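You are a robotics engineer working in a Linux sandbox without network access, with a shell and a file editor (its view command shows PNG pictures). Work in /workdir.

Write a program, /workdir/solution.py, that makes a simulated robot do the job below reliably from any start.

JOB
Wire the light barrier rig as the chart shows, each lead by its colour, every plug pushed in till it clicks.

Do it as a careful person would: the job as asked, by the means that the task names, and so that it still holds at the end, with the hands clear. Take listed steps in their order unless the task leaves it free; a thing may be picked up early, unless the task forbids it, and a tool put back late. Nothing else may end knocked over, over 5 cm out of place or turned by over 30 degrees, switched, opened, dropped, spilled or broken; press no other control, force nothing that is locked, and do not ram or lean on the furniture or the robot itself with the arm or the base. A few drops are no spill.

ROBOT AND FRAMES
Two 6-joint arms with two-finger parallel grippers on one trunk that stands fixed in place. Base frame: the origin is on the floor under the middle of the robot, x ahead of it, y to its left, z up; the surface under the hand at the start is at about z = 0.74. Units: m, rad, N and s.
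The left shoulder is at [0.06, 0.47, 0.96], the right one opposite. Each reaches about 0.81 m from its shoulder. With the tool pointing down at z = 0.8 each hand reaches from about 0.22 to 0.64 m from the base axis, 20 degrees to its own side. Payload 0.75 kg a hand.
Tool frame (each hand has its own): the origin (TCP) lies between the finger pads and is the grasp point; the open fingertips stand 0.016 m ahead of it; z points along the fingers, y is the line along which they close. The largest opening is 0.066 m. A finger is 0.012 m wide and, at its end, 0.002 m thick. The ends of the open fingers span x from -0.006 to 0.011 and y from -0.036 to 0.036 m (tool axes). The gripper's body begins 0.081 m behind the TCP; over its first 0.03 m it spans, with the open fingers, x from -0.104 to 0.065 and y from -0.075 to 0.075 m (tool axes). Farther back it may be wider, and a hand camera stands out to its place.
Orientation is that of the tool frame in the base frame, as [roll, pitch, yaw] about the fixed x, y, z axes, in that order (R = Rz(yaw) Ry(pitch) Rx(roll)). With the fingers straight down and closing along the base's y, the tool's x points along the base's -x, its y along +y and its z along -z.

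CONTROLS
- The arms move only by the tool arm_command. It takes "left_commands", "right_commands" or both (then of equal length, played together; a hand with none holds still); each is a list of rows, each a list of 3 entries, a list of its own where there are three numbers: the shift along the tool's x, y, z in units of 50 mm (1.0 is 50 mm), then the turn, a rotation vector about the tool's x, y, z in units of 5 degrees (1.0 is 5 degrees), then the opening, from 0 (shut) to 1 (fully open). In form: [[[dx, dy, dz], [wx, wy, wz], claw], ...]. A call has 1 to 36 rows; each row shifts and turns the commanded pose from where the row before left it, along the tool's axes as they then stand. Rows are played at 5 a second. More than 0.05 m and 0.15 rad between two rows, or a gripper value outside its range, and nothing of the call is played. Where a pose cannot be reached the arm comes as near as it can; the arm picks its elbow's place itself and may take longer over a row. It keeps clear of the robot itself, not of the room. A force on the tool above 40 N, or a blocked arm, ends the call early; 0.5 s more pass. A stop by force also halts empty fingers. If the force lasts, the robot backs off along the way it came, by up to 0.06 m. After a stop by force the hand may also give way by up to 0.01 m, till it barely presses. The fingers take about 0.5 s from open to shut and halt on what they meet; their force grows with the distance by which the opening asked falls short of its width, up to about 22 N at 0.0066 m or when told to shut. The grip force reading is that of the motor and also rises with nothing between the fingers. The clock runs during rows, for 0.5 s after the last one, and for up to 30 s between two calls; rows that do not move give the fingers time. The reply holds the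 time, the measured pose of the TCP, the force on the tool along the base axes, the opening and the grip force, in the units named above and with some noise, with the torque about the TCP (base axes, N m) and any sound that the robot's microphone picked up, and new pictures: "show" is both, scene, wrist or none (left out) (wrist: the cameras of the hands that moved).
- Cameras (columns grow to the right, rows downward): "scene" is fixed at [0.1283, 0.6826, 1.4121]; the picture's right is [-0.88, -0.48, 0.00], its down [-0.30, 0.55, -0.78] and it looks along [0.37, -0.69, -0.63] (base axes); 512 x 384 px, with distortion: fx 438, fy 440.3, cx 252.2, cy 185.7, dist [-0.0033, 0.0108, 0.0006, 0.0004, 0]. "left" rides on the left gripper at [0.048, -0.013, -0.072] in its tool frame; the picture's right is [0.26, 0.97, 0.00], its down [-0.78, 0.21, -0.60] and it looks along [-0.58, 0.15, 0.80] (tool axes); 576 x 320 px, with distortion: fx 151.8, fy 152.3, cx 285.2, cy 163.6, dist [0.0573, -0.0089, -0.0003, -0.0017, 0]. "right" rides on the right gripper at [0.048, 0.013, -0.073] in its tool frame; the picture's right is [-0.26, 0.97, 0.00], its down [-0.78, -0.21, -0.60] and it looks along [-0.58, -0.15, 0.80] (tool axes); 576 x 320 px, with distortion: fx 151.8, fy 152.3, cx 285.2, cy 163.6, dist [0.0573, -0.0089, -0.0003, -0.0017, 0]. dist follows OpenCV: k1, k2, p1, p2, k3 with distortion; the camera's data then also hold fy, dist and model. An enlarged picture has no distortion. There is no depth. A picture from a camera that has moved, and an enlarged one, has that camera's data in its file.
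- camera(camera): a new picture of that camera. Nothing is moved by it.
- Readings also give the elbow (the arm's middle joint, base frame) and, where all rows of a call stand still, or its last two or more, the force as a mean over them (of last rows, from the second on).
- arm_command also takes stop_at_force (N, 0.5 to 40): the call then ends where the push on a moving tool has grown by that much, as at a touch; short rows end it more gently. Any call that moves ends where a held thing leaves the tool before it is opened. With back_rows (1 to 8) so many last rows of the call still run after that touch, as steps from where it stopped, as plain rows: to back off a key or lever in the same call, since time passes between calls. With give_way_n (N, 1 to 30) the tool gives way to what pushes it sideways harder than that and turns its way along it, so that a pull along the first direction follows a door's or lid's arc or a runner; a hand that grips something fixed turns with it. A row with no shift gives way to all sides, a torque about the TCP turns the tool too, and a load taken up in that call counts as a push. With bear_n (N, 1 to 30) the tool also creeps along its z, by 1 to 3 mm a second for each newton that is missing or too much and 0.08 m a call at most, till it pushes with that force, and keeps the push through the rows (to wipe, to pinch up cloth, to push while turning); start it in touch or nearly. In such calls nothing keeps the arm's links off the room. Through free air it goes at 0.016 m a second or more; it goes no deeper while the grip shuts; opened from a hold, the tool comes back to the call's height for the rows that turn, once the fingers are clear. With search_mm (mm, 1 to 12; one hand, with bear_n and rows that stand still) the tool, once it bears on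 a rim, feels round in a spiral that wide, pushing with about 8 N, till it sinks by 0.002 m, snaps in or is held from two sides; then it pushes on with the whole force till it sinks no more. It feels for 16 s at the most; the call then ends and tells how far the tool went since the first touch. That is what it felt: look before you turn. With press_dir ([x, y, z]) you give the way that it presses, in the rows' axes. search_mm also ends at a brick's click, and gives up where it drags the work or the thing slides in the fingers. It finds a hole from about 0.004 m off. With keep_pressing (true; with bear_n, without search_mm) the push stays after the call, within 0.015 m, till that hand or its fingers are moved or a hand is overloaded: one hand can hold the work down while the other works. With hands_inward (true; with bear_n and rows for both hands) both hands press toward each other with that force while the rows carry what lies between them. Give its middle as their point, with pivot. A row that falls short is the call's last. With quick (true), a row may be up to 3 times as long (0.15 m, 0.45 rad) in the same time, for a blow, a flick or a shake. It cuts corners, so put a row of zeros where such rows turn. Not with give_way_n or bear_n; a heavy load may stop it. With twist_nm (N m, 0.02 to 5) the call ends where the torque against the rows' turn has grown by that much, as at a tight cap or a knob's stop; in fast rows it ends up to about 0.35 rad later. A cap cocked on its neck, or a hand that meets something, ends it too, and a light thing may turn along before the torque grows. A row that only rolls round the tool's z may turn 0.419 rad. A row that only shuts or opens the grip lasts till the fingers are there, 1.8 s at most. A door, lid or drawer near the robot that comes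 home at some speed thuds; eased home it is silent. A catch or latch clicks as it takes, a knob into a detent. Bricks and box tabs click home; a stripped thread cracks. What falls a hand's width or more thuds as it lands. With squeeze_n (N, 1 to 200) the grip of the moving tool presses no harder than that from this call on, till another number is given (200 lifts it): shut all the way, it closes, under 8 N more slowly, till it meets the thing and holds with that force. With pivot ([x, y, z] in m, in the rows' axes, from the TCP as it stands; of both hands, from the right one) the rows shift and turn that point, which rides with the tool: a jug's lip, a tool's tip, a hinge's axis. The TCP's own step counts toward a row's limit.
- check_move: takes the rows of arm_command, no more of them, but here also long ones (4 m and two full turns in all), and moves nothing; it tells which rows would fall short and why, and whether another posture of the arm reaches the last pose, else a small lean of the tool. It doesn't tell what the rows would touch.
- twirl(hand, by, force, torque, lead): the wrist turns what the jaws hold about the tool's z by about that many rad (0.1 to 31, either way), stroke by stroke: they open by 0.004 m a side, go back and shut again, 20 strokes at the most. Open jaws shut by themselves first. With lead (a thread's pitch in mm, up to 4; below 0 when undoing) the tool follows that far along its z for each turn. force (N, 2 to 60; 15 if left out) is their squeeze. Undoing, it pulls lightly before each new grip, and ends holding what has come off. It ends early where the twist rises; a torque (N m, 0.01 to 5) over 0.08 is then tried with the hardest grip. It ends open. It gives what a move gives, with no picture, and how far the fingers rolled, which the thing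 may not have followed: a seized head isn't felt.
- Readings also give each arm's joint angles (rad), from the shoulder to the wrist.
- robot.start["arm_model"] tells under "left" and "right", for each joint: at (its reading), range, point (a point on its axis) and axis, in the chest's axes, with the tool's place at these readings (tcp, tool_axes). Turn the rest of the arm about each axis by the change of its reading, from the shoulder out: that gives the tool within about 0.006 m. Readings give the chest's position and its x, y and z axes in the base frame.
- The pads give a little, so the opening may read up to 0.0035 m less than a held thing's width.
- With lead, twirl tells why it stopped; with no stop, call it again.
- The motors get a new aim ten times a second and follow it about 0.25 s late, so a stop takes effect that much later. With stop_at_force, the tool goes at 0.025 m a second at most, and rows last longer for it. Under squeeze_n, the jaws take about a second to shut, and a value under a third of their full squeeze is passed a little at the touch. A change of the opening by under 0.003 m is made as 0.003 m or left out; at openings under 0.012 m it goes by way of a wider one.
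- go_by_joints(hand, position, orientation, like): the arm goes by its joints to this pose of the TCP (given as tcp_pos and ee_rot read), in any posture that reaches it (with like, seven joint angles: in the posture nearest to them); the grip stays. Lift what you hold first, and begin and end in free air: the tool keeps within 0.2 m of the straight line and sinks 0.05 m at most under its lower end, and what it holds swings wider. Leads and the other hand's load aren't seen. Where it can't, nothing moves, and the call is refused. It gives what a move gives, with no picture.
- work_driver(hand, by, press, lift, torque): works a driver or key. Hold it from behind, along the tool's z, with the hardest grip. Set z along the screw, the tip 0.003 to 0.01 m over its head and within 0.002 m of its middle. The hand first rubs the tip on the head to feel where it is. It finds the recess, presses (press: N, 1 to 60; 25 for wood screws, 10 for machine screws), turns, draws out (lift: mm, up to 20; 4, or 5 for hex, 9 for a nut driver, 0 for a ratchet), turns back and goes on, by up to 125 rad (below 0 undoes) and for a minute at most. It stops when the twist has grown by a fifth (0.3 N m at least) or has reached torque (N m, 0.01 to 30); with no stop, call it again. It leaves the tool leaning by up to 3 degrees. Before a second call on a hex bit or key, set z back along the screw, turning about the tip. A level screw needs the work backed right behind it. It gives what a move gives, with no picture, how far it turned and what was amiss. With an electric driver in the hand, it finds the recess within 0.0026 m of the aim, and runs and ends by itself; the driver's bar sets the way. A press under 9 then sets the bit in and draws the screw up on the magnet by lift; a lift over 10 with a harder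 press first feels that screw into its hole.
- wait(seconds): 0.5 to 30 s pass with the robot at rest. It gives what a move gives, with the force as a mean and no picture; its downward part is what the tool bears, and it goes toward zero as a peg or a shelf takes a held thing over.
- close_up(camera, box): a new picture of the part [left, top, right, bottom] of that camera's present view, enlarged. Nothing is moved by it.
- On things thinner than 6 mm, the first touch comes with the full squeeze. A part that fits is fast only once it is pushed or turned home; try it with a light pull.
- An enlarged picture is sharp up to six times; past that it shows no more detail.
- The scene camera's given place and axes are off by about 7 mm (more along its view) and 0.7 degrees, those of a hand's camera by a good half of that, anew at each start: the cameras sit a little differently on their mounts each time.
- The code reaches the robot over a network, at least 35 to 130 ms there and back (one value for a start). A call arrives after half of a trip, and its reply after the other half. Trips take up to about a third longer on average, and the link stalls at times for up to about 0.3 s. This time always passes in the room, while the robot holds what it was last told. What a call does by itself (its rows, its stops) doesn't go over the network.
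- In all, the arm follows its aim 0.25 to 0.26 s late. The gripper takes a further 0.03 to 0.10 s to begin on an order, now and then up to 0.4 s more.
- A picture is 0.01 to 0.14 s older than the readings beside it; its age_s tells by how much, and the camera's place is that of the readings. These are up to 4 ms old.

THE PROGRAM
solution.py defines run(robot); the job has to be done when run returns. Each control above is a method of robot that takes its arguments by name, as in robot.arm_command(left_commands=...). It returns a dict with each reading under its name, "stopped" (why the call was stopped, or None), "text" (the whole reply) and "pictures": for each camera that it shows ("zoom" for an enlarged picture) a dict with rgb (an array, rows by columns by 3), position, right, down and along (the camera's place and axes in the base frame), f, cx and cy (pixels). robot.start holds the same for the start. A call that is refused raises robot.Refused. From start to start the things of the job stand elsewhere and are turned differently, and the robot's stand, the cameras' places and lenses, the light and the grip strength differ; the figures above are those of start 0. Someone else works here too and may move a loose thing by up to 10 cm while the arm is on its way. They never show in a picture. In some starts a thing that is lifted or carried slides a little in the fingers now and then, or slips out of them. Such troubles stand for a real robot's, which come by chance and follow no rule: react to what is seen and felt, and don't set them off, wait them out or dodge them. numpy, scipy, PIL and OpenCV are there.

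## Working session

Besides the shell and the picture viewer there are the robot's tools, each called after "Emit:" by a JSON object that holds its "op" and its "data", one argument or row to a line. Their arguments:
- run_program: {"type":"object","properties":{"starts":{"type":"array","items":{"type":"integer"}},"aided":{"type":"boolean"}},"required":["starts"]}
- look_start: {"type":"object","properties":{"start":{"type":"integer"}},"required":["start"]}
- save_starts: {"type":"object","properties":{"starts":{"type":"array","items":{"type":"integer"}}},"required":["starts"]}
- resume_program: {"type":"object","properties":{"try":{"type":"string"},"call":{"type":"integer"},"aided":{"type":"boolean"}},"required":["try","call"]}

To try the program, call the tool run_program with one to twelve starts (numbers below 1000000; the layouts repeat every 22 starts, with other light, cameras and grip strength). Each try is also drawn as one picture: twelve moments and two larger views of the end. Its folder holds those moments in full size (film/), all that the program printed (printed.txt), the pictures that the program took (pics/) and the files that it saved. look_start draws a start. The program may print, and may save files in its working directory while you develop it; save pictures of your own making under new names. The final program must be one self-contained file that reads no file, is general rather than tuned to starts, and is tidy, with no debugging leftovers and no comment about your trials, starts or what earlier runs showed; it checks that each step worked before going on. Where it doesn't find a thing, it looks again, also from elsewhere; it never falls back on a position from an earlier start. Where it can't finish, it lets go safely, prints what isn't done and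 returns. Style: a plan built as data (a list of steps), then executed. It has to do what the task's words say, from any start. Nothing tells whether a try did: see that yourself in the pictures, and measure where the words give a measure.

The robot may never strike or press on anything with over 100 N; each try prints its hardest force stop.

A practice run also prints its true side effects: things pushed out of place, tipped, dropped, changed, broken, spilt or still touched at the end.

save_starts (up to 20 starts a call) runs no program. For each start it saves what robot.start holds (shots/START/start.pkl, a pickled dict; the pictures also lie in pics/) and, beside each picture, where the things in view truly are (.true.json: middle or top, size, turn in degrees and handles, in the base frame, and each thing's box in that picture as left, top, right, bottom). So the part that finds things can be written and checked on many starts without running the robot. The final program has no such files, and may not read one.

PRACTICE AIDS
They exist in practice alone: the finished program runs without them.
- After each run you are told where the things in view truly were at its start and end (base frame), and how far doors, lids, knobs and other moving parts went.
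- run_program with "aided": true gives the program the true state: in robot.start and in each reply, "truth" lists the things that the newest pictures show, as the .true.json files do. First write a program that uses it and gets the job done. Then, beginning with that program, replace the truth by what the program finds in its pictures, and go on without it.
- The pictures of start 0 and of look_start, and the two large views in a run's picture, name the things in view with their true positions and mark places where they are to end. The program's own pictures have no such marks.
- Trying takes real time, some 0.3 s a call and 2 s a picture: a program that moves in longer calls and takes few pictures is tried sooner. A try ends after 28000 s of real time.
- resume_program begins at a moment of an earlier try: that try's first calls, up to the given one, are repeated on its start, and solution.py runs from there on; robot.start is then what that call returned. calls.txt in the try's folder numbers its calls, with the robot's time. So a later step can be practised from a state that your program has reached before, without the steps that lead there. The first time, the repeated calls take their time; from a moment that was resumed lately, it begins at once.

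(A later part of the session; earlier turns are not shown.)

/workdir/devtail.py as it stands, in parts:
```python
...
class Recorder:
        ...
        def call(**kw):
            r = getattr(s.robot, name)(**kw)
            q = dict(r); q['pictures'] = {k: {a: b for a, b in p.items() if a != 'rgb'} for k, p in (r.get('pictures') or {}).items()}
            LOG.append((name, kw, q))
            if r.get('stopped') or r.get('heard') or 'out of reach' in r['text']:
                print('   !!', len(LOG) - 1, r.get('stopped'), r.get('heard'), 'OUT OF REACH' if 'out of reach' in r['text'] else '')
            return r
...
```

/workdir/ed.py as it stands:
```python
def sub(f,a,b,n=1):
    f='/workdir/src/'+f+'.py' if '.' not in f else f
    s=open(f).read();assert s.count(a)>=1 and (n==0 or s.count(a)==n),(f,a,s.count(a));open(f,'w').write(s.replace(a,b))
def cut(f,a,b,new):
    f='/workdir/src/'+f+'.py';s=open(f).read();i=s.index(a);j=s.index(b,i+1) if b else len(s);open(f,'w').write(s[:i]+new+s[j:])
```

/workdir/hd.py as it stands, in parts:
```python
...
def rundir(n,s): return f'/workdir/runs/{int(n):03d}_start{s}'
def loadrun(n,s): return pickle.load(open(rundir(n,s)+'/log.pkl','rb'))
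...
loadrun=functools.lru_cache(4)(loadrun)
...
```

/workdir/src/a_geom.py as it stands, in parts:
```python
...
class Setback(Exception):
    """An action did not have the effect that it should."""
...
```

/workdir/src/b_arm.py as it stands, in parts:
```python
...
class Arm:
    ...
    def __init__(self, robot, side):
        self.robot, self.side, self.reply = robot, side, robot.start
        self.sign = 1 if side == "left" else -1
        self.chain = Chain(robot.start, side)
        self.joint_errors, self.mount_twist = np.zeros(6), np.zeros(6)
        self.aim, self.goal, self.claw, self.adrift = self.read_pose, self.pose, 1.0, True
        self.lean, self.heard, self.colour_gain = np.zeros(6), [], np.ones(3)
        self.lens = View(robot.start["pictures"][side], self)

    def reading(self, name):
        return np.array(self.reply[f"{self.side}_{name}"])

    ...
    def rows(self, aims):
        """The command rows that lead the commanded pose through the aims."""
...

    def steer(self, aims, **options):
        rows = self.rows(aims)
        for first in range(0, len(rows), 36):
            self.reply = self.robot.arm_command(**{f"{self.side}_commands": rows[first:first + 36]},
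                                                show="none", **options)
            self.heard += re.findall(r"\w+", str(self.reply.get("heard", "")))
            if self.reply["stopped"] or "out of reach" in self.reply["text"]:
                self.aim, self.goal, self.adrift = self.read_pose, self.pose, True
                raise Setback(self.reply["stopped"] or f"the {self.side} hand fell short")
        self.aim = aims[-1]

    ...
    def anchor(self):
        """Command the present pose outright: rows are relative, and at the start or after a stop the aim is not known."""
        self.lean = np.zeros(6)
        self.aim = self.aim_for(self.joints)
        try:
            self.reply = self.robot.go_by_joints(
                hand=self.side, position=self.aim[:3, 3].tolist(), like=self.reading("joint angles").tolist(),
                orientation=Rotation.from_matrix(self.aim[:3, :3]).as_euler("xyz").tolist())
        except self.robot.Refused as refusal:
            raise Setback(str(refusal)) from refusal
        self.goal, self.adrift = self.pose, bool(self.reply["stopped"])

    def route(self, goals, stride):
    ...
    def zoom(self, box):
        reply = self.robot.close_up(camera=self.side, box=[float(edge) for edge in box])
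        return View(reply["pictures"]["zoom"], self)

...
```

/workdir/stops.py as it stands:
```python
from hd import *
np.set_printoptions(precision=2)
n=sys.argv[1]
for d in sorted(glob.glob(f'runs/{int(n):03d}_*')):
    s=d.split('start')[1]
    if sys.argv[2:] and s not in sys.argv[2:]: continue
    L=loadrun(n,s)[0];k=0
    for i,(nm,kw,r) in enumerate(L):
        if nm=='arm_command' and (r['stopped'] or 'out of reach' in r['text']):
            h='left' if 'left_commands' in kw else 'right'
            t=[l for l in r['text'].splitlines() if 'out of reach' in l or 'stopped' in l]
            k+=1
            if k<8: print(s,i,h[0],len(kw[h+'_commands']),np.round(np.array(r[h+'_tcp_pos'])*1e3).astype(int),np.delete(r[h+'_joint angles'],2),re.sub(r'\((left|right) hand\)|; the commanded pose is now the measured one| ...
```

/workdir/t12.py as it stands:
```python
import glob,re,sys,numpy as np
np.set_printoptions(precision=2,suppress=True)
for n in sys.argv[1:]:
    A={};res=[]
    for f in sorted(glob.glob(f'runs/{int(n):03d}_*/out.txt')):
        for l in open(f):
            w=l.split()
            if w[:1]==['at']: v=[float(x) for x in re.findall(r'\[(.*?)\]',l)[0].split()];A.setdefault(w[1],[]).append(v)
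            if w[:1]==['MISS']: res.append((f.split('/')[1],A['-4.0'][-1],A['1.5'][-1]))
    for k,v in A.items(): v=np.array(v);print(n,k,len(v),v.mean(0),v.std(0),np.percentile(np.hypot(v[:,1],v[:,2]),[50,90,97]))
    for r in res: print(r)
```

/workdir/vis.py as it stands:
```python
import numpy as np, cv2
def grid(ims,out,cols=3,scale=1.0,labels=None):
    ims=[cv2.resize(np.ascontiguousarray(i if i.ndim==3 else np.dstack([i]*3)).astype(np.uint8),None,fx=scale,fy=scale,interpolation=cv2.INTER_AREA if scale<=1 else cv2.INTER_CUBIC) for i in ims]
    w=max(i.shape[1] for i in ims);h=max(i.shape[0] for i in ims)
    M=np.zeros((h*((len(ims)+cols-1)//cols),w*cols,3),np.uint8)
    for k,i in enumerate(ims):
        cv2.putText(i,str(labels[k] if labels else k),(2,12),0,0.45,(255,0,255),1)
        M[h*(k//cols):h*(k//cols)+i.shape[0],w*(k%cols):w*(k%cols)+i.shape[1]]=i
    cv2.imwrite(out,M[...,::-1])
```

Emit:
{"op": "run_program", "data": {
  "starts": [67,68,70,75,77,78,79,82,83,84,86,91]
}}

```text
start 67: the program ran to its end; ended at 612 s after 567 calls; force stops 0; side effects: none; picture: runs/032_start67/film.png
truly, at the start (base frame, m): yellow lead middle [0.246, 0.322, 0.743]; yellow plug middle [0.285, 0.167, 0.747], turned -163.0 degrees; yellow plug middle [0.327, 0.185, 0.747], turned 32.0 degrees; orange lead middle [0.357, -0.259, 0.744]; orange plug middle [0.425, -0.113, 0.748], turned 164.0 degrees; orange plug middle [0.452, -0.135, 0.748], turned -35.0 degrees; black lead middle [0.432, 0.205, 0.743]; black plug middle [0.437, 0.045, 0.747], turned 179.0 degrees; black plug middle [0.482, 0.053, 0.747], turned -178.0 degrees; purple lead middle [0.363, -0.114, 0.743]; purple plug middle [0.274, 0.019, 0.747], turned -160.0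 degrees; purple plug middle [0.316, 0.039, 0.747], turned -155.0 degrees
truly, at the end (base frame, m): yellow lead middle [0.357, 0.181, 0.755]; yellow plug middle [0.495, 0.034, 0.776], turned -96.0 degrees; yellow plug middle [0.494, 0.325, 0.776], turned 145.0 degrees; orange lead middle [0.343, 0.156, 0.761]; orange plug middle [0.495, 0.082, 0.776], turned 82.0 degrees; orange plug middle [0.495, 0.205, 0.776], turned 91.0 degrees; black lead middle [0.34, -0.115, 0.756]; black plug middle [0.495, -0.185, 0.776], turned -94.0 degrees; black plug middle [0.495, -0.062, 0.776], turned 92.0 degrees; purple lead middle [0.393, -0.153, 0.756]; purple plug middle [0.495, -0.014, 0.776], turned 85.0 degrees; purple plug middle [0.494, -0.303, 0.776], turned 83.0 degrees

start 68: the program ran to its end; ended at 605 s after 566 calls; force stops 0; side effects: none; picture: runs/032_start68/film.png
truly, at the start (base frame, m): yellow lead middle [0.274, 0.247, 0.743]; yellow plug middle [0.266, 0.087, 0.747], turned 178.0 degrees; yellow plug middle [0.312, 0.091, 0.747], turned 15.0 degrees; orange lead middle [0.311, -0.272, 0.745]; orange plug middle [0.38, -0.125, 0.747], turned -33.0 degrees; orange plug middle [0.417, -0.154, 0.747], turned -35.0 degrees; black lead middle [0.339, 0.178, 0.743]; black plug middle [0.369, 0.019, 0.747], turned -161.0 degrees; black plug middle [0.405, 0.047, 0.747], turned -145.0 degrees; purple lead middle [0.298, -0.263, 0.744]; purple plug middle [0.276, -0.099, 0.747], turned 12.0 degrees; purple plug middle [0.317, -0.111, 0.747], turned 6.0 degrees
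truly, at the end (base frame, m): yellow lead middle [0.357, 0.184, 0.754]; yellow plug middle [0.495, 0.034, 0.775], turned -103.0 degrees; yellow plug middle [0.495, 0.325, 0.776], turned -86.0 degrees; orange lead middle [0.441, 0.065, 0.775]; orange plug middle [0.494, 0.082, 0.776], turned 91.0 degrees; orange plug middle [0.494, 0.203, 0.776], turned -87.0 degrees; black lead middle [0.36, -0.071, 0.756]; black plug middle [0.494, -0.185, 0.776], turned -92.0 degrees; black plug middle [0.495, -0.062, 0.776], turned 90.0 degrees; purple lead middle [0.416, -0.125, 0.771]; purple plug middle [0.495, -0.015, 0.775], turned 4.0 degrees; purple plug middle [0.494, -0.302, 0.776], turned -101.0 degrees

start 70: the program ran to its end; ended at 599 s after 544 calls; force stops 0; side effects: none; picture: runs/032_start70/film.png
truly, at the start (base frame, m): yellow lead middle [0.235, 0.14, 0.743]; yellow plug middle [0.258, -0.018, 0.747], turned -167.0 degrees; yellow plug middle [0.302, -0.005, 0.747], turned -174.0 degrees; orange lead middle [0.363, -0.254, 0.743]; orange plug middle [0.384, -0.093, 0.747], turned 146.0 degrees; orange plug middle [0.424, -0.116, 0.747], turned -26.0 degrees; black lead middle [0.365, 0.153, 0.743]; black plug middle [0.385, -0.006, 0.747], turned -176.0 degrees; black plug middle [0.429, 0.006, 0.747], turned -172.0 degrees; purple lead middle [0.307, -0.447, 0.743]; purple plug middle [0.275, -0.291, 0.747], turned 174.0 degrees; purple plug middle [0.321, -0.288, 0.747], turned 10.0 degrees; wiring chart middle [0.723, -0.13, 0.873], turned -88.0 degrees
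truly, at the end (base frame, m): yellow lead middle [0.377, 0.07, 0.761]; yellow plug middle [0.495, -0.066, 0.776], turned -93.0 degrees; yellow plug middle [0.494, 0.224, 0.776], turned -89.0 degrees; orange lead middle [0.358, 0.038, 0.761]; orange plug middle [0.495, 0.105, 0.776], turned -88.0 degrees; orange plug middle [0.495, -0.018, 0.775], turned 89.0 degrees; black lead middle [0.34, -0.231, 0.756]; black plug middle [0.495, -0.285, 0.776], turned -91.0 degrees; black plug middle [0.495, -0.162, 0.776], turned -97.0 degrees; purple lead middle [0.357, -0.257, 0.757]; purple plug middle [0.495, -0.114, 0.776], turned -87.0 degrees; purple plug middle [0.494, -0.405, 0.777], turned 93.0 degrees

start 75: the program ran to its end; ended at 627 s after 555 calls; force stops 0; side effects: none; picture: runs/032_start75/film.png
truly, at the start (base frame, m): yellow lead middle [0.275, 0.315, 0.742]; yellow plug middle [0.324, 0.163, 0.747], turned -155.0 degrees; yellow plug middle [0.365, 0.183, 0.747], turned -155.0 degrees; orange lead middle [0.49, -0.333, 0.743]; orange plug middle [0.441, -0.181, 0.747], turned -178.0 degrees; orange plug middle [0.486, -0.173, 0.747], turned 18.0 degrees; black lead middle [0.5, 0.198, 0.743]; black plug middle [0.415, 0.067, 0.747], turned 133.0 degrees; black plug middle [0.453, 0.042, 0.747], turned 144.0 degrees; purple lead middle [0.393, -0.348, 0.743]; purple plug middle [0.329, -0.201, 0.747], turned -172.0 degrees; purple plug middle [0.373, -0.189, 0.747], turned 23.0 degrees
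truly, at the end (base frame, m): yellow lead middle [0.407, 0.178, 0.753]; yellow plug middle [0.545, 0.034, 0.775], turned 97.0 degrees; yellow plug middle [0.544, 0.325, 0.775], turned 111.0 degrees; orange lead middle [0.413, 0.09, 0.759]; orange plug middle [0.545, 0.205, 0.776], turned 89.0 degrees; orange plug middle [0.545, 0.082, 0.776], turned -89.0 degrees; black lead middle [0.405, -0.077, 0.757]; black plug middle [0.544, -0.185, 0.775], turned -103.0 degrees; black plug middle [0.545, -0.062, 0.776], turned -92.0 degrees; purple lead middle [0.408, -0.172, 0.762]; purple plug middle [0.545, -0.015, 0.775], turned 90.0 degrees; purple plug middle [0.544, -0.305, 0.777], turned 103.0 degrees

start 77: the program ran to its end; ended at 925 s after 854 calls; force stops 1, the hardest at 43 N; side effects: none; picture: runs/032_start77/film.png
truly, at the start (base frame, m): yellow lead middle [0.399, 0.168, 0.743]; yellow plug middle [0.324, 0.026, 0.747], turned 153.0 degrees; yellow plug middle [0.368, 0.011, 0.747], turned -10.0 degrees; orange lead middle [0.498, -0.343, 0.743]; orange plug middle [0.458, -0.189, 0.747], turned 179.0 degrees; orange plug middle [0.504, -0.184, 0.747], turned 14.0 degrees; black lead middle [0.51, 0.295, 0.743]; black plug middle [0.47, 0.14, 0.747], turned 162.0 degrees; black plug middle [0.515, 0.135, 0.747], turned 166.0 degrees; purple lead middle [0.296, -0.237, 0.743]; purple plug middle [0.299, -0.077, 0.747], turned 163.0 degrees; purple plug middle [0.344, -0.085, 0.747], turned -2.0 degrees
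truly, at the end (base frame, m): yellow lead middle [0.445, 0.186, 0.754]; yellow plug middle [0.545, 0.034, 0.776], turned 92.0 degrees; yellow plug middle [0.545, 0.325, 0.777], turned 87.0 degrees; orange lead middle [0.489, 0.094, 0.769]; orange plug middle [0.545, 0.205, 0.776], turned -90.0 degrees; orange plug middle [0.545, 0.082, 0.775], turned -87.0 degrees; black lead middle [0.391, -0.113, 0.755]; black plug middle [0.545, -0.185, 0.776], turned 94.0 degrees; black plug middle [0.545, -0.062, 0.775], turned -127.0 degrees; purple lead middle [0.409, -0.167, 0.756]; purple plug middle [0.545, -0.015, 0.775], turned 86.0 degrees; purple plug middle [0.545, -0.304, 0.776], turned 92.0 degrees

start 78: the program ran to its end; ended at 742 s after 613 calls; force stops 0; side effects: none; picture: runs/032_start78/film.png
truly, at the start (base frame, m): yellow lead middle [0.274, 0.248, 0.743]; yellow plug middle [0.238, 0.093, 0.747], turned 167.0 degrees; yellow plug middle [0.284, 0.088, 0.747], turned 5.0 degrees; orange lead middle [0.468, -0.179, 0.743]; orange plug middle [0.401, -0.04, 0.747], turned -157.0 degrees; orange plug middle [0.441, -0.019, 0.747], turned 31.0 degrees; black lead middle [0.49, 0.225, 0.743]; black plug middle [0.431, 0.091, 0.747], turned 124.0 degrees; black plug middle [0.468, 0.064, 0.747], turned 141.0 degrees; purple lead middle [0.309, -0.209, 0.743]; purple plug middle [0.279, -0.052, 0.747], turned 175.0 degrees; purple plug middle [0.325, -0.05, 0.747], turned 10.0 degrees; wiring chart middle [0.737, -0.002, 0.873], turned -80.0 degrees
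truly, at the end (base frame, m): yellow lead middle [0.399, 0.237, 0.757]; yellow plug middle [0.495, 0.084, 0.776], turned -91.0 degrees; yellow plug middle [0.495, 0.375, 0.776], turned -89.0 degrees; orange lead middle [0.347, 0.2, 0.763]; orange plug middle [0.495, 0.254, 0.776], turned 91.0 degrees; orange plug middle [0.495, 0.132, 0.776], turned 95.0 degrees; black lead middle [0.358, -0.097, 0.773]; black plug middle [0.495, -0.135, 0.775], turned -102.0 degrees; black plug middle [0.495, -0.011, 0.776], turned -90.0 degrees; purple lead middle [0.36, -0.098, 0.757]; purple plug middle [0.495, 0.036, 0.775], turned 88.0 degrees; purple plug middle [0.496, -0.254, 0.776], turned 89.0 degrees

start 79: the program ran to its end; ended at 675 s after 608 calls; force stops 1, the hardest at 40 N; side effects: none; picture: runs/032_start79/film.png
truly, at the start (base frame, m): yellow lead middle [0.328, 0.349, 0.743]; yellow plug middle [0.298, 0.187, 0.747], turned 34.0 degrees; yellow plug middle [0.348, 0.195, 0.748], turned -180.0 degrees; orange lead middle [0.334, -0.183, 0.743]; orange plug middle [0.401, -0.038, 0.747], turned 140.0 degrees; orange plug middle [0.439, -0.063, 0.747], turned -25.0 degrees; black lead middle [0.336, 0.328, 0.745]; black plug middle [0.398, 0.174, 0.747], turned 40.0 degrees; black plug middle [0.435, 0.212, 0.747], turned -157.0 degrees; purple lead middle [0.418, -0.087, 0.748]; purple plug middle [0.316, 0.033, 0.747], turned -153.0 degrees; purple plug middle [0.355, 0.056, 0.747], turned 36.0 degrees; wiring chart middle [0.71, 0.013, 0.873], turned -96.0 degrees
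truly, at the end (base frame, m): yellow lead middle [0.405, 0.152, 0.759]; yellow plug middle [0.495, 0.034, 0.775], turned -85.0 degrees; yellow plug middle [0.495, 0.325, 0.776], turned 90.0 degrees; orange lead middle [0.341, 0.138, 0.756]; orange plug middle [0.495, 0.205, 0.775], turned 60.0 degrees; orange plug middle [0.495, 0.082, 0.776], turned 69.0 degrees; black lead middle [0.402, -0.033, 0.758]; black plug middle [0.496, -0.184, 0.776], turned -91.0 degrees; black plug middle [0.495, -0.062, 0.775], turned -89.0 degrees; purple lead middle [0.399, -0.17, 0.754]; purple plug middle [0.495, -0.014, 0.776], turned 84.0 degrees; purple plug middle [0.495, -0.305, 0.776], turned 93.0 degrees

start 82: the program ran to its end; ended at 635 s after 566 calls; force stops 0; side effects: none; picture: runs/032_start82/film.png
truly, at the start (base frame, m): yellow lead middle [0.248, 0.353, 0.743]; yellow plug middle [0.285, 0.197, 0.747], turned -164.0 degrees; yellow plug middle [0.328, 0.215, 0.747], turned 33.0 degrees; orange lead middle [0.485, -0.22, 0.743]; orange plug middle [0.436, -0.078, 0.747], turned -158.0 degrees; orange plug middle [0.476, -0.058, 0.747], turned 31.0 degrees; black lead middle [0.458, 0.344, 0.743]; black plug middle [0.419, 0.189, 0.747], turned 163.0 degrees; black plug middle [0.465, 0.184, 0.747], turned 166.0 degrees; purple lead middle [0.291, -0.294, 0.743]; purple plug middle [0.285, -0.134, 0.747], turned 166.0 degrees; purple plug middle [0.331, -0.139, 0.747], turned 2.0 degrees
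truly, at the end (base frame, m): yellow lead middle [0.357, 0.182, 0.754]; yellow plug middle [0.495, 0.035, 0.776], turned -91.0 degrees; yellow plug middle [0.495, 0.325, 0.776], turned -101.0 degrees; orange lead middle [0.348, 0.175, 0.754]; orange plug middle [0.495, 0.205, 0.776], turned 90.0 degrees; orange plug middle [0.495, 0.082, 0.776], turned 78.0 degrees; black lead middle [0.34, -0.123, 0.757]; black plug middle [0.495, -0.185, 0.777], turned -80.0 degrees; black plug middle [0.495, -0.063, 0.775], turned 101.0 degrees; purple lead middle [0.358, -0.159, 0.754]; purple plug middle [0.495, -0.014, 0.775], turned 44.0 degrees; purple plug middle [0.495, -0.305, 0.776], turned 91.0 degrees

start 83: the program ran to its end; ended at 674 s after 585 calls; force stops 0; side effects: none; picture: runs/032_start83/film.png
truly, at the start (base frame, m): yellow lead middle [0.286, 0.11, 0.743]; yellow plug middle [0.262, -0.048, 0.747], turned 172.0 degrees; yellow plug middle [0.309, -0.048, 0.747], turned 10.0 degrees; orange lead middle [0.347, -0.283, 0.745]; orange plug middle [0.387, -0.128, 0.747], turned -22.0 degrees; orange plug middle [0.427, -0.145, 0.747], turned -24.0 degrees; black lead middle [0.468, 0.219, 0.743]; black plug middle [0.434, 0.067, 0.747], turned 153.0 degrees; black plug middle [0.479, 0.057, 0.747], turned 164.0 degrees; purple lead middle [0.336, -0.318, 0.744]; purple plug middle [0.286, -0.164, 0.747], turned 13.0 degrees; purple plug middle [0.332, -0.16, 0.748], turned -153.0 degrees
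truly, at the end (base frame, m): yellow lead middle [0.433, 0.133, 0.768]; yellow plug middle [0.495, -0.065, 0.776], turned -81.0 degrees; yellow plug middle [0.494, 0.225, 0.776], turned 95.0 degrees; orange lead middle [0.415, -0.04, 0.766]; orange plug middle [0.495, -0.018, 0.776], turned -93.0 degrees; orange plug middle [0.495, 0.105, 0.775], turned -89.0 degrees; black lead middle [0.344, -0.201, 0.754]; black plug middle [0.494, -0.285, 0.776], turned -101.0 degrees; black plug middle [0.495, -0.162, 0.776], turned 100.0 degrees; purple lead middle [0.388, -0.265, 0.757]; purple plug middle [0.495, -0.114, 0.776], turned -87.0 degrees; purple plug middle [0.495, -0.405, 0.776], turned 97.0 degrees

start 84: the program ran to its end; ended at 664 s after 590 calls; force stops 0; side effects: none; picture: runs/032_start84/film.png
truly, at the start (base frame, m): yellow lead middle [0.304, 0.234, 0.743]; yellow plug middle [0.238, 0.089, 0.747], turned 156.0 degrees; yellow plug middle [0.282, 0.076, 0.747], turned -6.0 degrees; orange lead middle [0.44, -0.29, 0.743]; orange plug middle [0.378, -0.142, 0.747], turned -173.0 degrees; orange plug middle [0.423, -0.131, 0.747], turned 22.0 degrees; black lead middle [0.481, 0.227, 0.743]; black plug middle [0.43, 0.081, 0.747], turned 144.0 degrees; black plug middle [0.472, 0.065, 0.747], turned 156.0 degrees; purple lead middle [0.299, -0.168, 0.743]; purple plug middle [0.363, -0.021, 0.747], turned 141.0 degrees; purple plug middle [0.401, -0.045, 0.747], turned -24.0 degrees; wiring chart middle [0.736, 0.074, 0.873], turned -91.0 degrees
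truly, at the end (base frame, m): yellow lead middle [0.38, 0.129, 0.755]; yellow plug middle [0.495, 0.275, 0.776], turned 94.0 degrees; yellow plug middle [0.495, -0.016, 0.776], turned -97.0 degrees; orange lead middle [0.341, 0.102, 0.754]; orange plug middle [0.495, 0.155, 0.776], turned -89.0 degrees; orange plug middle [0.495, 0.032, 0.776], turned 66.0 degrees; black lead middle [0.341, -0.188, 0.76]; black plug middle [0.494, -0.235, 0.777], turned -66.0 degrees; black plug middle [0.495, -0.112, 0.776], turned -93.0 degrees; purple lead middle [0.398, -0.217, 0.763]; purple plug middle [0.495, -0.064, 0.776], turned 77.0 degrees; purple plug middle [0.494, -0.354, 0.776], turned -93.0 degrees

start 86: the program ran to its end; ended at 941 s after 857 calls; force stops 4, the hardest at 41 N; side effects: none; picture: runs/032_start86/film.png
truly, at the start (base frame, m): yellow lead middle [0.335, 0.34, 0.743]; yellow plug middle [0.246, 0.207, 0.747], turned 147.0 degrees; yellow plug middle [0.288, 0.188, 0.747], turned -15.0 degrees; orange lead middle [0.336, -0.233, 0.744]; orange plug middle [0.373, -0.084, 0.747], turned 157.0 degrees; orange plug middle [0.418, -0.089, 0.747], turned 151.0 degrees; black lead middle [0.454, 0.267, 0.744]; black plug middle [0.38, 0.14, 0.747], turned 143.0 degrees; black plug middle [0.419, 0.112, 0.747], turned -34.0 degrees; purple lead middle [0.263, -0.249, 0.744]; purple plug middle [0.245, -0.09, 0.747], turned 1.0 degrees; purple plug middle [0.291, -0.092, 0.747], turned -2.0 degrees
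truly, at the end (base frame, m): yellow lead middle [0.4, 0.229, 0.754]; yellow plug middle [0.495, 0.084, 0.776], turned -92.0 degrees; yellow plug middle [0.495, 0.375, 0.777], turned 87.0 degrees; orange lead middle [0.347, 0.188, 0.763]; orange plug middle [0.495, 0.133, 0.775], turned -90.0 degrees; orange plug middle [0.495, 0.255, 0.775], turned -88.0 degrees; black lead middle [0.35, -0.082, 0.756]; black plug middle [0.495, -0.135, 0.776], turned -93.0 degrees; black plug middle [0.495, -0.012, 0.776], turned -95.0 degrees; purple lead middle [0.438, -0.157, 0.775]; purple plug middle [0.494, 0.033, 0.776], turned -87.0 degrees; purple plug middle [0.495, -0.254, 0.775], turned 86.0 degrees

start 91: the program ran to its end; ended at 867 s after 763 calls; force stops 0; side effects: none; picture: runs/032_start91/film.png
truly, at the start (base frame, m): yellow lead middle [0.274, 0.339, 0.743]; yellow plug middle [0.211, 0.192, 0.747], turned 157.0 degrees; yellow plug middle [0.256, 0.18, 0.747], turned -5.0 degrees; orange lead middle [0.41, -0.189, 0.743]; orange plug middle [0.32, -0.064, 0.747], turned -150.0 degrees; orange plug middle [0.357, -0.038, 0.747], turned 38.0 degrees; black lead middle [0.428, 0.305, 0.743]; black plug middle [0.359, 0.166, 0.747], turned 139.0 degrees; black plug middle [0.399, 0.145, 0.747], turned 150.0 degrees; purple lead middle [0.28, -0.297, 0.743]; purple plug middle [0.195, -0.162, 0.747], turned -164.0 degrees; purple plug middle [0.237, -0.143, 0.747], turned 32.0 degrees
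truly, at the end (base frame, m): yellow lead middle [0.338, 0.183, 0.761]; yellow plug middle [0.445, 0.034, 0.776], turned -130.0 degrees; yellow plug middle [0.445, 0.325, 0.776], turned 91.0 degrees; orange lead middle [0.413, 0.106, 0.763]; orange plug middle [0.445, 0.205, 0.776], turned -91.0 degrees; orange plug middle [0.445, 0.082, 0.775], turned 90.0 degrees; black lead middle [0.291, -0.134, 0.758]; black plug middle [0.444, -0.185, 0.777], turned 86.0 degrees; black plug middle [0.445, -0.062, 0.776], turned -91.0 degrees; purple lead middle [0.343, -0.164, 0.754]; purple plug middle [0.445, -0.014, 0.776], turned -82.0 degrees; purple plug middle [0.444, -0.305, 0.775], turned -37.0 degrees
```

```bash
cd /workdir; cp -r src old/src_032; python brief.py 32 77 79 86 91 78; python stops.py 32 | grep -v left.the; python t12.py 32; ls runs/032_start68 runs/032_start68/film; grep -c HANGS runs/032_*/out.txt | tr '\n' ' '
```

```text
== 032_start77  m89 SIDES [1, -1, 1, -1] 4p+ 7p+
6b r: m176 L31 lay(380,-60,-25) m201 R25 <snap>
5b r: m241 L31 lay(410,-45,0) mat0.93 m265 R16 lay(455,-90,25) m289 R84/0/0/0 lay(365,-30,50) m312 R31 <snap> 3y+
0y l: m389 L28 DRAW43 <snap>
1o l: m430 R16/-15/-17/0 c0.08 ![440]
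1o l: m451 R72 DRAW35 lay(425,75,25) m476 m486 L25 c0.11 !does_not_sit_right_in_[496] lay(425,120,0)
1o l: m511 m521 L40 c0.05 DRAW55 <snap>
2o l: m562 m572 TUG 63 0.06 R0 PULL [ 268 -121] [ 444 -198] 0.10 DRAW75 m594 R46/0/-8/0 c0.12 DRAW61 lay(365,60,50) m619 R46/0/0/0 c0.15 !fingers_did_not_close_[627]
2o l: m639 TUG 36 0.00 R0/0/-8/0 PULL [267  -5] [ 364 -160] 0.06 DRAW4 m661 R16 c0.05 DRAW31 lay(395,90,50) m685 L46/0/0/0 lay(395,120,25) m709 L72/0/0/0 DRAW52 lay(365,15,0) m733 L28 <snap> EMPTY 6
6b r: m791 R31 MISS <snap> SEATED 8 END [854 t=925] real 1550 cpu 101
== 032_start79  m86 SIDES [1, -1, 1, -1] 4p+ 7p+
6b r: m173 L31 lay(350,-15,-25) m197 R31 <snap>
5b r: m235 L31 lay(440,60,25) m259 R31 <snap>
3y l: m297 L34 c0.05 DRAW49 <thud> RELOOK <snap> 0y+
1o l: m379 R31/0/0/0 DRAW46 lay(335,60,50) m404 L31 <snap>
2o l: m444 m454 TUG 70 0.00 L0/0/0/0 PULL [392  26] [282 318] 0.06 DRAW75 <40N> ![465]
2o l: m479 NOROOM TUG 70 0.00 L0/0/0/0 PULL [318 114] [442 218] 0.10 DRAW60 m503 L40 <snap> HANGS 1 JAM HANGS 5 JAM HANGS 6 JAM SEATED 8 END [608 t=675] real 1215 cpu 64
== 032_start86  m90 SIDES [1, -1, 1, -1]
4p l: m99 R16/20/17/0 lay(395,75,50) m122 L31 <snap>
7p r: m161 TUG 70 0.00 R0/0/0/0 PULL [ 295 -156] [ 402 -260] 0.08 DRAW30 m184 R31 DRAW46 <snap>
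6b r: m223 L31 lay(455,-45,-25) m248 R31 <snap>
5b r: m287 !lead_not_where_seen[290]
5b r: m299 L72/0/0/0 <40N> ![307]
5b r: m321 R72/0/8/0 lay(455,-15,25) m345 R31 <snap> 3y+
0y l: m427 m437 TUG 36 0.27 L0/30/0/0 PULL [225  75] [408 280] 0.30 DRAW75 m462 L31 DRAW46 <snap>
1o l: m501 R78/0/0/0 DRAW93 lay(395,75,50) <40N> ![512] lay(365,90,50) <40N>
1o l: m530 R16/0/0/0 c0.14 lay(365,-30,0) m553 L31 <snap>
2o l: m593 R31 lay(410,45,0) m617 L31 DRAW46 MISS <snap> HANGS 3 JAM HANGS 4 <40N> JAM EMPTY 7
7p r: m734 m744 TUG 39 0.25 L0/30/0/0 c0.11 PULL [218   8] [388 241] 0.30 DRAW75 m767 L72/0/0/0 DRAW87 lay(380,-15,25) m791 !lead_not_where_seen[796] 7p+ SEATED 8 END [857 t=940] real 1430 cpu 96
== 032_start91  m91 SIDES [1, -1, 1, -1]
4p r: m100 R37/20/26/0 lay(395,45,50) m123 m133 R25 <snap> 7p+
6b r: m210 L31 lay(380,30,0) m235 R31/20/8/0 <snap> 5b+
3y l: m312 L25/20/-26/0 lay(380,105,-25) m336 L31 <snap>
0y l: m376 R78/0/0/0 DRAW55 lay(335,15,0) mat0.96 m401 L34 <snap>
1o l: m444 TUG 68 0.00 R0/0/0/0 PULL [ 371 -102] [299  22] 0.03 DRAW60 m467 NOROOM TUG 61 0.00 R0/0/-17/0 PULL [434 -91] [276  42] 0.08 DRAW30 m493 L40 c0.06 DRAW55 <snap>
2o l: m535 TUG 63 0.06 !lead_not_where_seen[540]
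2o l: m549 TUG 55 0.12 R0/0/0/0 PULL [344  -3] [382  -1] 0.17 DRAW75 !right_hand_cannot_reac[558]
2o l: m570 R31 lay(350,60,0) m594 R72/0/0/0 DRAW87 lay(335,105,50) m618 L31 RELOOK RELOOK RELOOK !socket_does_not_show[636] lay(335,-15,0)
2o l: m651 R31/0/0/0 lay(365,-30,-50) mat0.90 m675 L31 MISS <BLOCKED> JAM <snap> SEATED 8 END [763 t=867] real 1371 cpu 89
== 032_start78  m84 SIDES [1, -1, 1, -1]
4p l: m93 R31 lay(395,75,25) m116 L31 <snap> 7p+
6b r: m194 L31 lay(395,-105,-50) m219 R31 <snap>
5b r: m258 NOROOM TUG 70 0.00 L0/0/0/0 PULL [418   9] [262  20] 0.02 DRAW75 m283 R31 <snap> 3y+ 0y+
1o l: m402 R43 DRAW4 lay(395,90,50) m427 L31 <snap>
2o l: m468 R72/0/0/0 lay(395,60,25) m492 TUG 70 0.00 R0/0/-8/0 PULL [258  -4] [ 403 -142] 0.11 DRAW15 m514 TUG 57 0.10 L0/0/-8/0 PULL [421  15] [382 378] 0.20 DRAW75 m539 L16 lay(395,90,-50) m562 L31 <snap> SEATED 8 END [613 t=742] real 1157 cpu 70
77 440 r 1 [ 498 -153  760] [ 0.78  0.87  1.28 -0.51  0.97 -0.65] stopped in row 1 : the force on the tool passed its limit at 43 N 
79 465 l 26 [349  89 838] [0.92 0.49 1.65 0.02 0.84 0.5 ] stopped in row 10 : the force on the tool passed its limit at 40 N 
86 307 l 2 [389  27 757] [ 0.94  0.96  1.05 -0.04  1.13  1.07] stopped in row 1 : the force on the tool passed its limit at 40 N 
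86 512 r 30 [ 337 -211  937] [ 0.78  0.14  1.82 -0.06  1.18  0.08] stopped in row 10 : the force on the tool passed its limit at 41 N 
86 515 r 22 [ 349 -214  965] [ 0.75  0.13  1.74 -0.06  1.27  0.07] stopped in row 4 : the force on the tool passed its limit at 40 N 
86 711 l 1 [491  32 788] [ 0.89  0.99  0.92 -0.35  1.01  1.01] stopped in row 1 : the force on the tool passed its limit at 40 N 
91 718 l 1 [439  76 789] [ 0.9   0.73  1.43 -0.39  0.75  1.13] stopped in row 1 : the arm was blocked
32 -15.0 104 [-15.63   0.02  -0.23] [0.76 1.   0.68] [1.06 1.94 2.15]
32 -9.0 104 [-9.35  0.06 -0.24] [0.57 0.8  0.67] [0.81 1.74 1.94]
32 -4.0 104 [-4.31  0.05 -0.27] [0.52 0.71 0.54] [0.82 1.46 1.79]
32 1.5 104 [ 0.73 -0.01 -0.34] [0.68 0.75 0.46] [0.54 1.63 2.21]
('032_start77', [-4.0, 0.9, -0.3], [-0.5, 2.3, -1.2])
('032_start82', [-3.8, 0.0, -1.5], [-0.1, 1.0, -2.0])
('032_start83', [-4.7, -0.3, -0.5], [-0.0, -1.8, -0.3])
('032_start86', [-4.2, -0.7, -0.1], [0.2, -2.5, 0.3])
('032_start91', [-5.8, -1.8, -0.1], [-4.7, -2.8, -0.9])
runs/032_start68:
calls.txt
film
film.png
log.pkl
map086.jpg
map095.jpg
map133.jpg
map174.jpg
map197.jpg
map235.jpg
map273.jpg
map297.jpg
map335.jpg
map358.jpg
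map382.jpg
map422.jpg
map432.jpg
map454.jpg
map478.jpg
map517.jpg
out.txt
pics
printed.txt
solution.py

runs/032_start68/film:
00_0s.png
01_21s.png
02_56s.png
03_90s.png
04_116s.png
05_146s.png
06_194s.png
07_241s.png
08_299s.png
09_374s.png
10_490s.png
11_605s.png
runs/032_start67/out.txt:0 runs/032_start68/out.txt:0 runs/032_start70/out.txt:0 runs/032_start75/out.txt:0 runs/032_start77/out.txt:0 runs/032_start78/out.txt:0 runs/032_start79/out.txt:3 runs/032_start82/out.txt:0 runs/032_start83/out.txt:0 runs/032_start84/out.txt:0 runs/032_start86/out.txt:2 runs/032_start91/out.txt:0 
```

```bash
cd /workdir && cat last.py; python last.py 32 4 1
```

```text
from hd import *
ims=[];lab=[]
for d in sorted(glob.glob(f'runs/{int(sys.argv[1]):03d}_*'),key=lambda d:int(d.split('start')[1])):
    f=sorted(glob.glob(d+'/map*.jpg'),key=lambda f:int(f.split('map')[1][:-4]))[-1];im=cv2.imread(f)[...,::-1];ims.append(np.ascontiguousarray(np.rot90(im)));lab.append(d.split('start')[1]+':'+f.split('map')[1][:-4])
vis.grid(ims,'v/a.png',int(sys.argv[2]),float(sys.argv[3]),lab)
```

View /workdir/v/a.png

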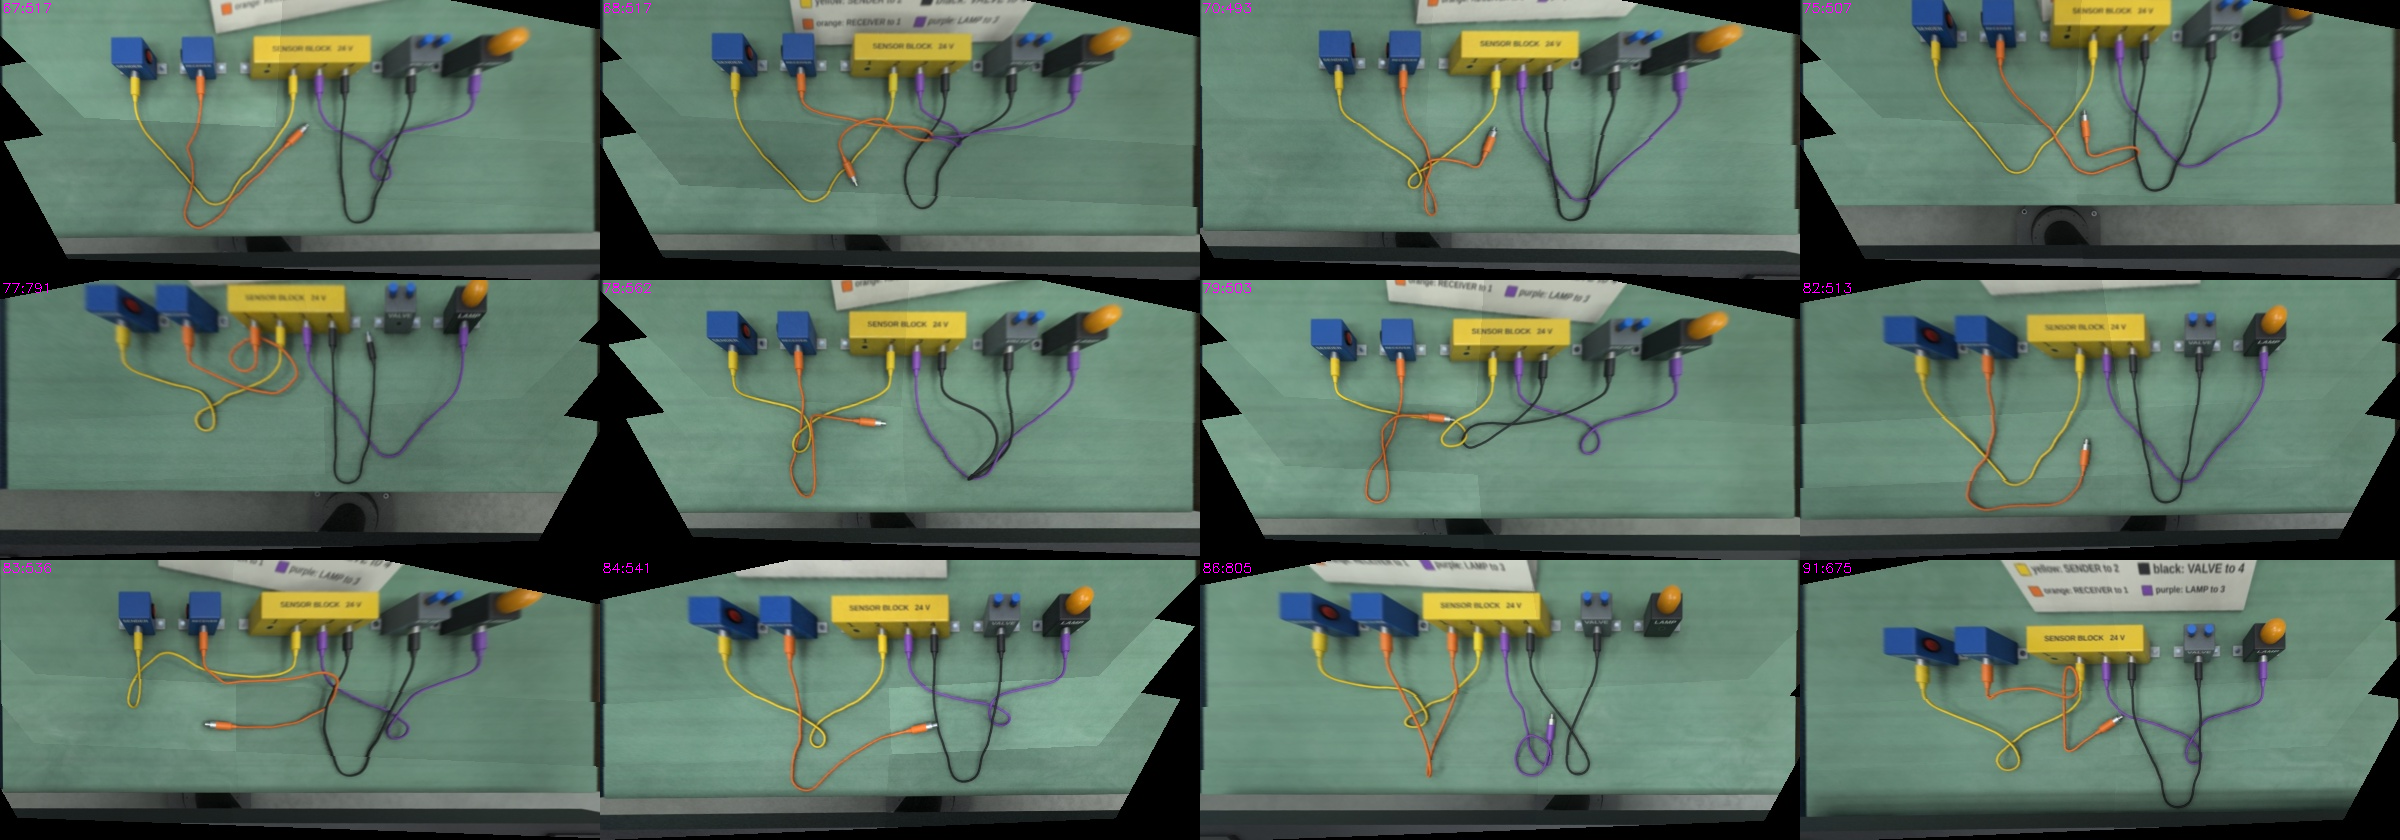

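```bash
cd /workdir && for f in runs/027_*/out.txt runs/031_*/out.txt runs/032_*/out.txt; do echo -n "$(basename $(dirname $f) | sed s/_start/:/) $(grep '!!' $f | grep -o snap | wc -l)-$(grep '!!' $f | grep -o pop | wc -l); "; done; echo; grep -h '!!' runs/03[12]_*/out.txt | sed 's/.*measured one//; s/.*None//; s/.*left the tool//' | sort | uniq -c; grep -h CHART runs/027_*/out.txt runs/03[12]_*/out.txt | awk '{print $2,$3}' | tr -d '[' | sort -n | head -8 | tr '\n' ';'; grep -h -B1 '^CAL' runs/03[12]_*/out.txt | grep -o 'rms.*' | sort | tail -5 | tr '\n' ' '; grep -h SETBACK runs/027_*/out.txt runs/03[12]_*/out.txt | sed 's/\[.*//; s/row [0-9]*//; s/(.*hand)//; s/(the read.*//' | sort | uniq -c | sort -rn
```

```text
027:45 8-0; 027:46 8-0; 027:48 8-0; 027:53 8-0; 027:55 8-0; 027:56 8-0; 027:57 8-0; 027:58 10-2; 027:59 7-0; 027:60 8-0; 027:61 9-1; 027:62 8-0; 031:63 8-0; 031:64 9-2; 031:65 8-0; 031:66 8-0; 031:69 8-0; 031:71 9-1; 031:72 8-0; 031:73 9-1; 031:74 8-0; 031:76 8-0; 031:80 8-0; 031:81 8-0; 032:67 8-0; 032:68 8-0; 032:70 8-0; 032:75 8-0; 032:77 9-1; 032:78 8-0; 032:79 8-0; 032:82 8-0; 032:83 8-0; 032:84 8-0; 032:86 9-1; 032:91 8-0; 
     17  
      6  pop 
    197  snap 
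      3  thud 
13, 1];13, 1];13] yooypbbp;13] yooypbbp;13] yooypbbp;13] yooypbbp;14, 1];14] yooypbbp;rms 1.41 rms 1.49 rms 1.72 rms 1.78 rms 2.02      18   SETBACK no hand can get at the orange lead 
     12   SETBACK stopped in  : the held thing left the tool; the commanded pose is now the measured one 
     10   SETBACK the lead is not where it was seen 
      8   SETBACK the left hand cannot reach that far 
      7   SETBACK stopped in  : the force on the tool passed its limit at 40 N 
      6   SETBACK the plug does not sit right in the fingers 
      6   SETBACK the fingers did not close on the lead alone 
      5   SETBACK the right hand cannot reach that far 
      4   SETBACK the fingers have no room at the cable 
      2   SETBACK the plug did not click 
      1   SETBACK the socket does not show 
      1   SETBACK the plug does not go home 
      1   SETBACK the plug does not come to lie where it can be gripped well 
      1   SETBACK stopped in  : the force on the tool passed its limit at 50 N 
      1   SETBACK stopped in  : the force on the tool passed its limit at 43 N 
      1   SETBACK stopped in  : the force on the tool passed its limit at 41 N 
```

```bash
cd /workdir && python - <<'E'
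from ed import *
# one way to the robot: refusals become setbacks, sounds are counted
sub('b_arm','self.lean, self.heard, self.colour_gain = np.zeros(6), [], np.ones(3)','self.lean, self.sounds, self.colour_gain = np.zeros(6), Counter(), np.ones(3)')
sub('b_arm','''    def reading(self, name):''','''    def call(self, control, **arguments):
        """Use one of the robot's controls, and note what its microphone heard meanwhile."""
        try:
            reply = getattr(self.robot, control)(**arguments)
        except self.robot.Refused as refusal:
            raise Setback(str(refusal)) from refusal
        self.sounds.update(re.findall(r"\\w+", str(reply.get("heard", ""))))
        return reply

    def reading(self, name):''')
sub('b_arm','''            self.reply = self.robot.arm_command(**{f"{self.side}_commands": rows[first:first + 36]},
                                                show="none", **options)
            self.heard += re.findall(r"\\w+", str(self.reply.get("heard", "")))
''','''            self.reply = self.call("arm_command", show="none", **{f"{self.side}_commands": rows[first:first + 36]})
''')
sub('b_arm','def steer(self, aims, **options):','def steer(self, aims):')
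sub('b_arm','''        try:
            self.reply = self.robot.go_by_joints(
                hand=self.side, position=self.aim[:3, 3].tolist(), like=self.reading("joint angles").tolist(),
                orientation=Rotation.from_matrix(self.aim[:3, :3]).as_euler("xyz").tolist())
        except self.robot.Refused as refusal:
            raise Setback(str(refusal)) from refusal
''','''        self.reply = self.call(
            "go_by_joints", hand=self.side, position=self.aim[:3, 3].tolist(), like=self.reading("joint angles").tolist(),
            orientation=Rotation.from_matrix(self.aim[:3, :3]).as_euler("xyz").tolist())
''')
sub('b_arm','reply = self.robot.close_up(camera=self.side, box','reply = self.call("close_up", camera=self.side, box')
E
grep -n "heard" src/*.py; grep -n "steer(" src/*.py; grep -n "    def \|^class \|^def \|@property" src/g_job.py
```

```text
src/b_arm.py:73:        """Use one of the robot's controls, and note what its microphone heard meanwhile."""
src/b_arm.py:78:        self.sounds.update(re.findall(r"\w+", str(reply.get("heard", ""))))
src/g_job.py:449:        arm.heard.clear()
src/g_job.py:466:                if "snap" in arm.heard:
src/g_job.py:468:        if "snap" not in arm.heard: print('JAM')  #dev
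src/g_job.py:469:        return "snap" in arm.heard
src/g_job.py:538:        arm.heard.clear()
src/b_arm.py:121:    def steer(self, aims):
src/b_arm.py:169:        self.steer(self.route(goals, stride))
src/b_arm.py:177:        self.steer([nudged(self.aim, step + self.jacobian @ reversal)])
src/b_arm.py:195:            self.steer([nudged(aim, twist_between(self.chain.pose(joints), self.chain.pose(joints + lead)))])
src/b_arm.py:201:        self.steer([self.aim_for(self.joints)])
src/b_arm.py:206:        self.steer([self.aim] * 2)
14:class Job:
17:    def __init__(self, robot):
24:    def park(self, arm):
27:    def use(self, arm):
33:    def tune_camera(self, arm):
45:    def find_rig(self, arm):
58:    def sight_sockets(self, arm):
72:    def measure_rig(self, arm):
84:    def read_wiring(self):
94:    def other_end(self, socket):
97:    @property
98:    def boots(self):
103:    @property
104:    def loose_ends(self):
107:    def survey(self):
126:    def letdowns_at(self, plug, arm=None, grip=None):
131:    def free_floor(self, table):
140:    def overhead(self, arm, pose, height):
147:    def steady(self, arm):
153:    def travel(self, arm, *goals):
166:    def fits(self, arm, tool, leeway=0.1):
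171:    def choose_approach(self, socket):
173:        def merit(approach):
182:    def overhung(self, point):
187:    def choose_grip(self, table, targets, ranks, backs, arms, present=None):
214:    def look_closely(self, arm, target, grip, leeway):
232:    def pick_up(self, target, arm, grip):
241:    def home_in(self, target, arm, grip):
265:    def close_on(self, arm, grip):
272:    def draw_back(self, arm, target, length):
279:    def follow_lead(self, plug):
295:    def tug(self, plug):
322:    def plan_drag(self, target, arm, grip, end, tail):
324:        def dragged(goal):
329:        def cost(goal):
341:    def turn_to(self, colour):
345:    def find_leads(self):
354:    def handy_spot(self, y):
359:    def let_go(self):
365:    def lay_down(self):
388:    def rank_plugs(self, plugs, socket):
403:    def fetch(self, socket):
418:    def line_up(self, socket, approach, held):
424:        def waiting(gap, up=2, shift=0):
445:    def enter(self, approach, ring, held):
461:    def push_home(self, arm, forces):
471:    def connect(self, socket):
491:    def draw_out(self, arm):
495:    def plug_in(self, socket, approach):
510:    def note_seated(self, socket, approach):
519:    def inspect(self, socket):
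534:    def push_again(self, socket, approach, plug):
553:    def put_back(self, arm):
562:    def recover(self):
572:    def stand_clear(self):
585:class Step:
593:def carry_out(job, step):
609:def wiring_steps(job):
615:    def turn(socket):
625:def run(robot):
```

```bash
cd /workdir && python - <<'E'
from hd import *
ims=[];lab=[]
for n,s,k,c in ((32,86,501,(.36,-.15)),(32,86,530,(.36,-.15)),(32,79,454,(.38,.03)),(31,73,339,(.44,.03)),(32,77,430,(.48,-.15)),(32,86,299,(.39,.03))):
    im=np.rot90(cv2.imread(rundir(n,s)+'/map%03d.jpg'%k)[...,::-1]);L,F,M=loadrun(n,s);y0=M[-1]['rig'][1,3]
    u=int(300-(c[1]-y0)/.002);v=int(140-(c[0]-.39)/.002)
    ims.append(cv2.resize(np.ascontiguousarray(im[v-75:v+75,u-100:u+100]),None,fx=3,fy=3,interpolation=cv2.INTER_CUBIC));lab.append(f'{s}:{k}')
vis.grid(ims,'v/a.png',3,1,lab)
E
sed -n '/TUG 70/,/SETBACK/p' runs/032_start79/out.txt | head -12 | sed 's/  */ /g' | cut -c1-150;  sed -n '/TUG 70/,/pop/p' runs/031_start73/out.txt | head -12 | sed 's/  */ /g' | cut -c1-150
```

```text
TUG 70 0.00
 grip left cost 1.55 [0. 0. 0. 0.] clutter 0.01
 look [-0.9 -1.8 0. 0. 0. 0. ] truth None [457 t=508]
 grip left cost 0.99 [0. 0. 0. 0.] clutter 0.00
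 look [0. 0. 0. 0. 0. 0.] truth None [459 t=509]
 down 12 [-1.1 0.7 10.8] down 4 [ 1.5 -1.1 4.8] down 0 [ 2.3 -1.1 2.3]
 opening 3.0 33.2
PULL [392 26] [282 318] 0.06
DRAW75
 !! 465 stopped in row 10 (left hand): the force on the tool passed its limit at 40 N (the readings are from after the stop); the commanded pose is no
 SETBACK stopped in row 10 (left hand): the force on the tool passed its limit at 40 N (the readings are from after the stop); the commanded pose is n
TUG 70 0.00
TUG 70 0.00
 grip left cost 1.57 [ 0. 0. -8. 0.] clutter 0.00
 look [0.3 3. 0. 0. 0. 0. ] truth None [341 t=363]
 grip left cost 1.05 [ 0. 0. -8. 0.] clutter 0.00
 look [0. 0. 0. 0. 0. 0.] truth None [343 t=364]
 down 12 [ 0.8 2.2 13.6] down 4 [0.7 0.6 5.2] down 0 [0.4 0.1 1.3]
 opening 1.0 32.2
PULL [445 29] [303 82] 0.06
DRAW75
 !! 348 None pop 
TUG 70 0.00
 grip right cost 2.11 [0. 0. 0. 0.] clutter 0.01
```

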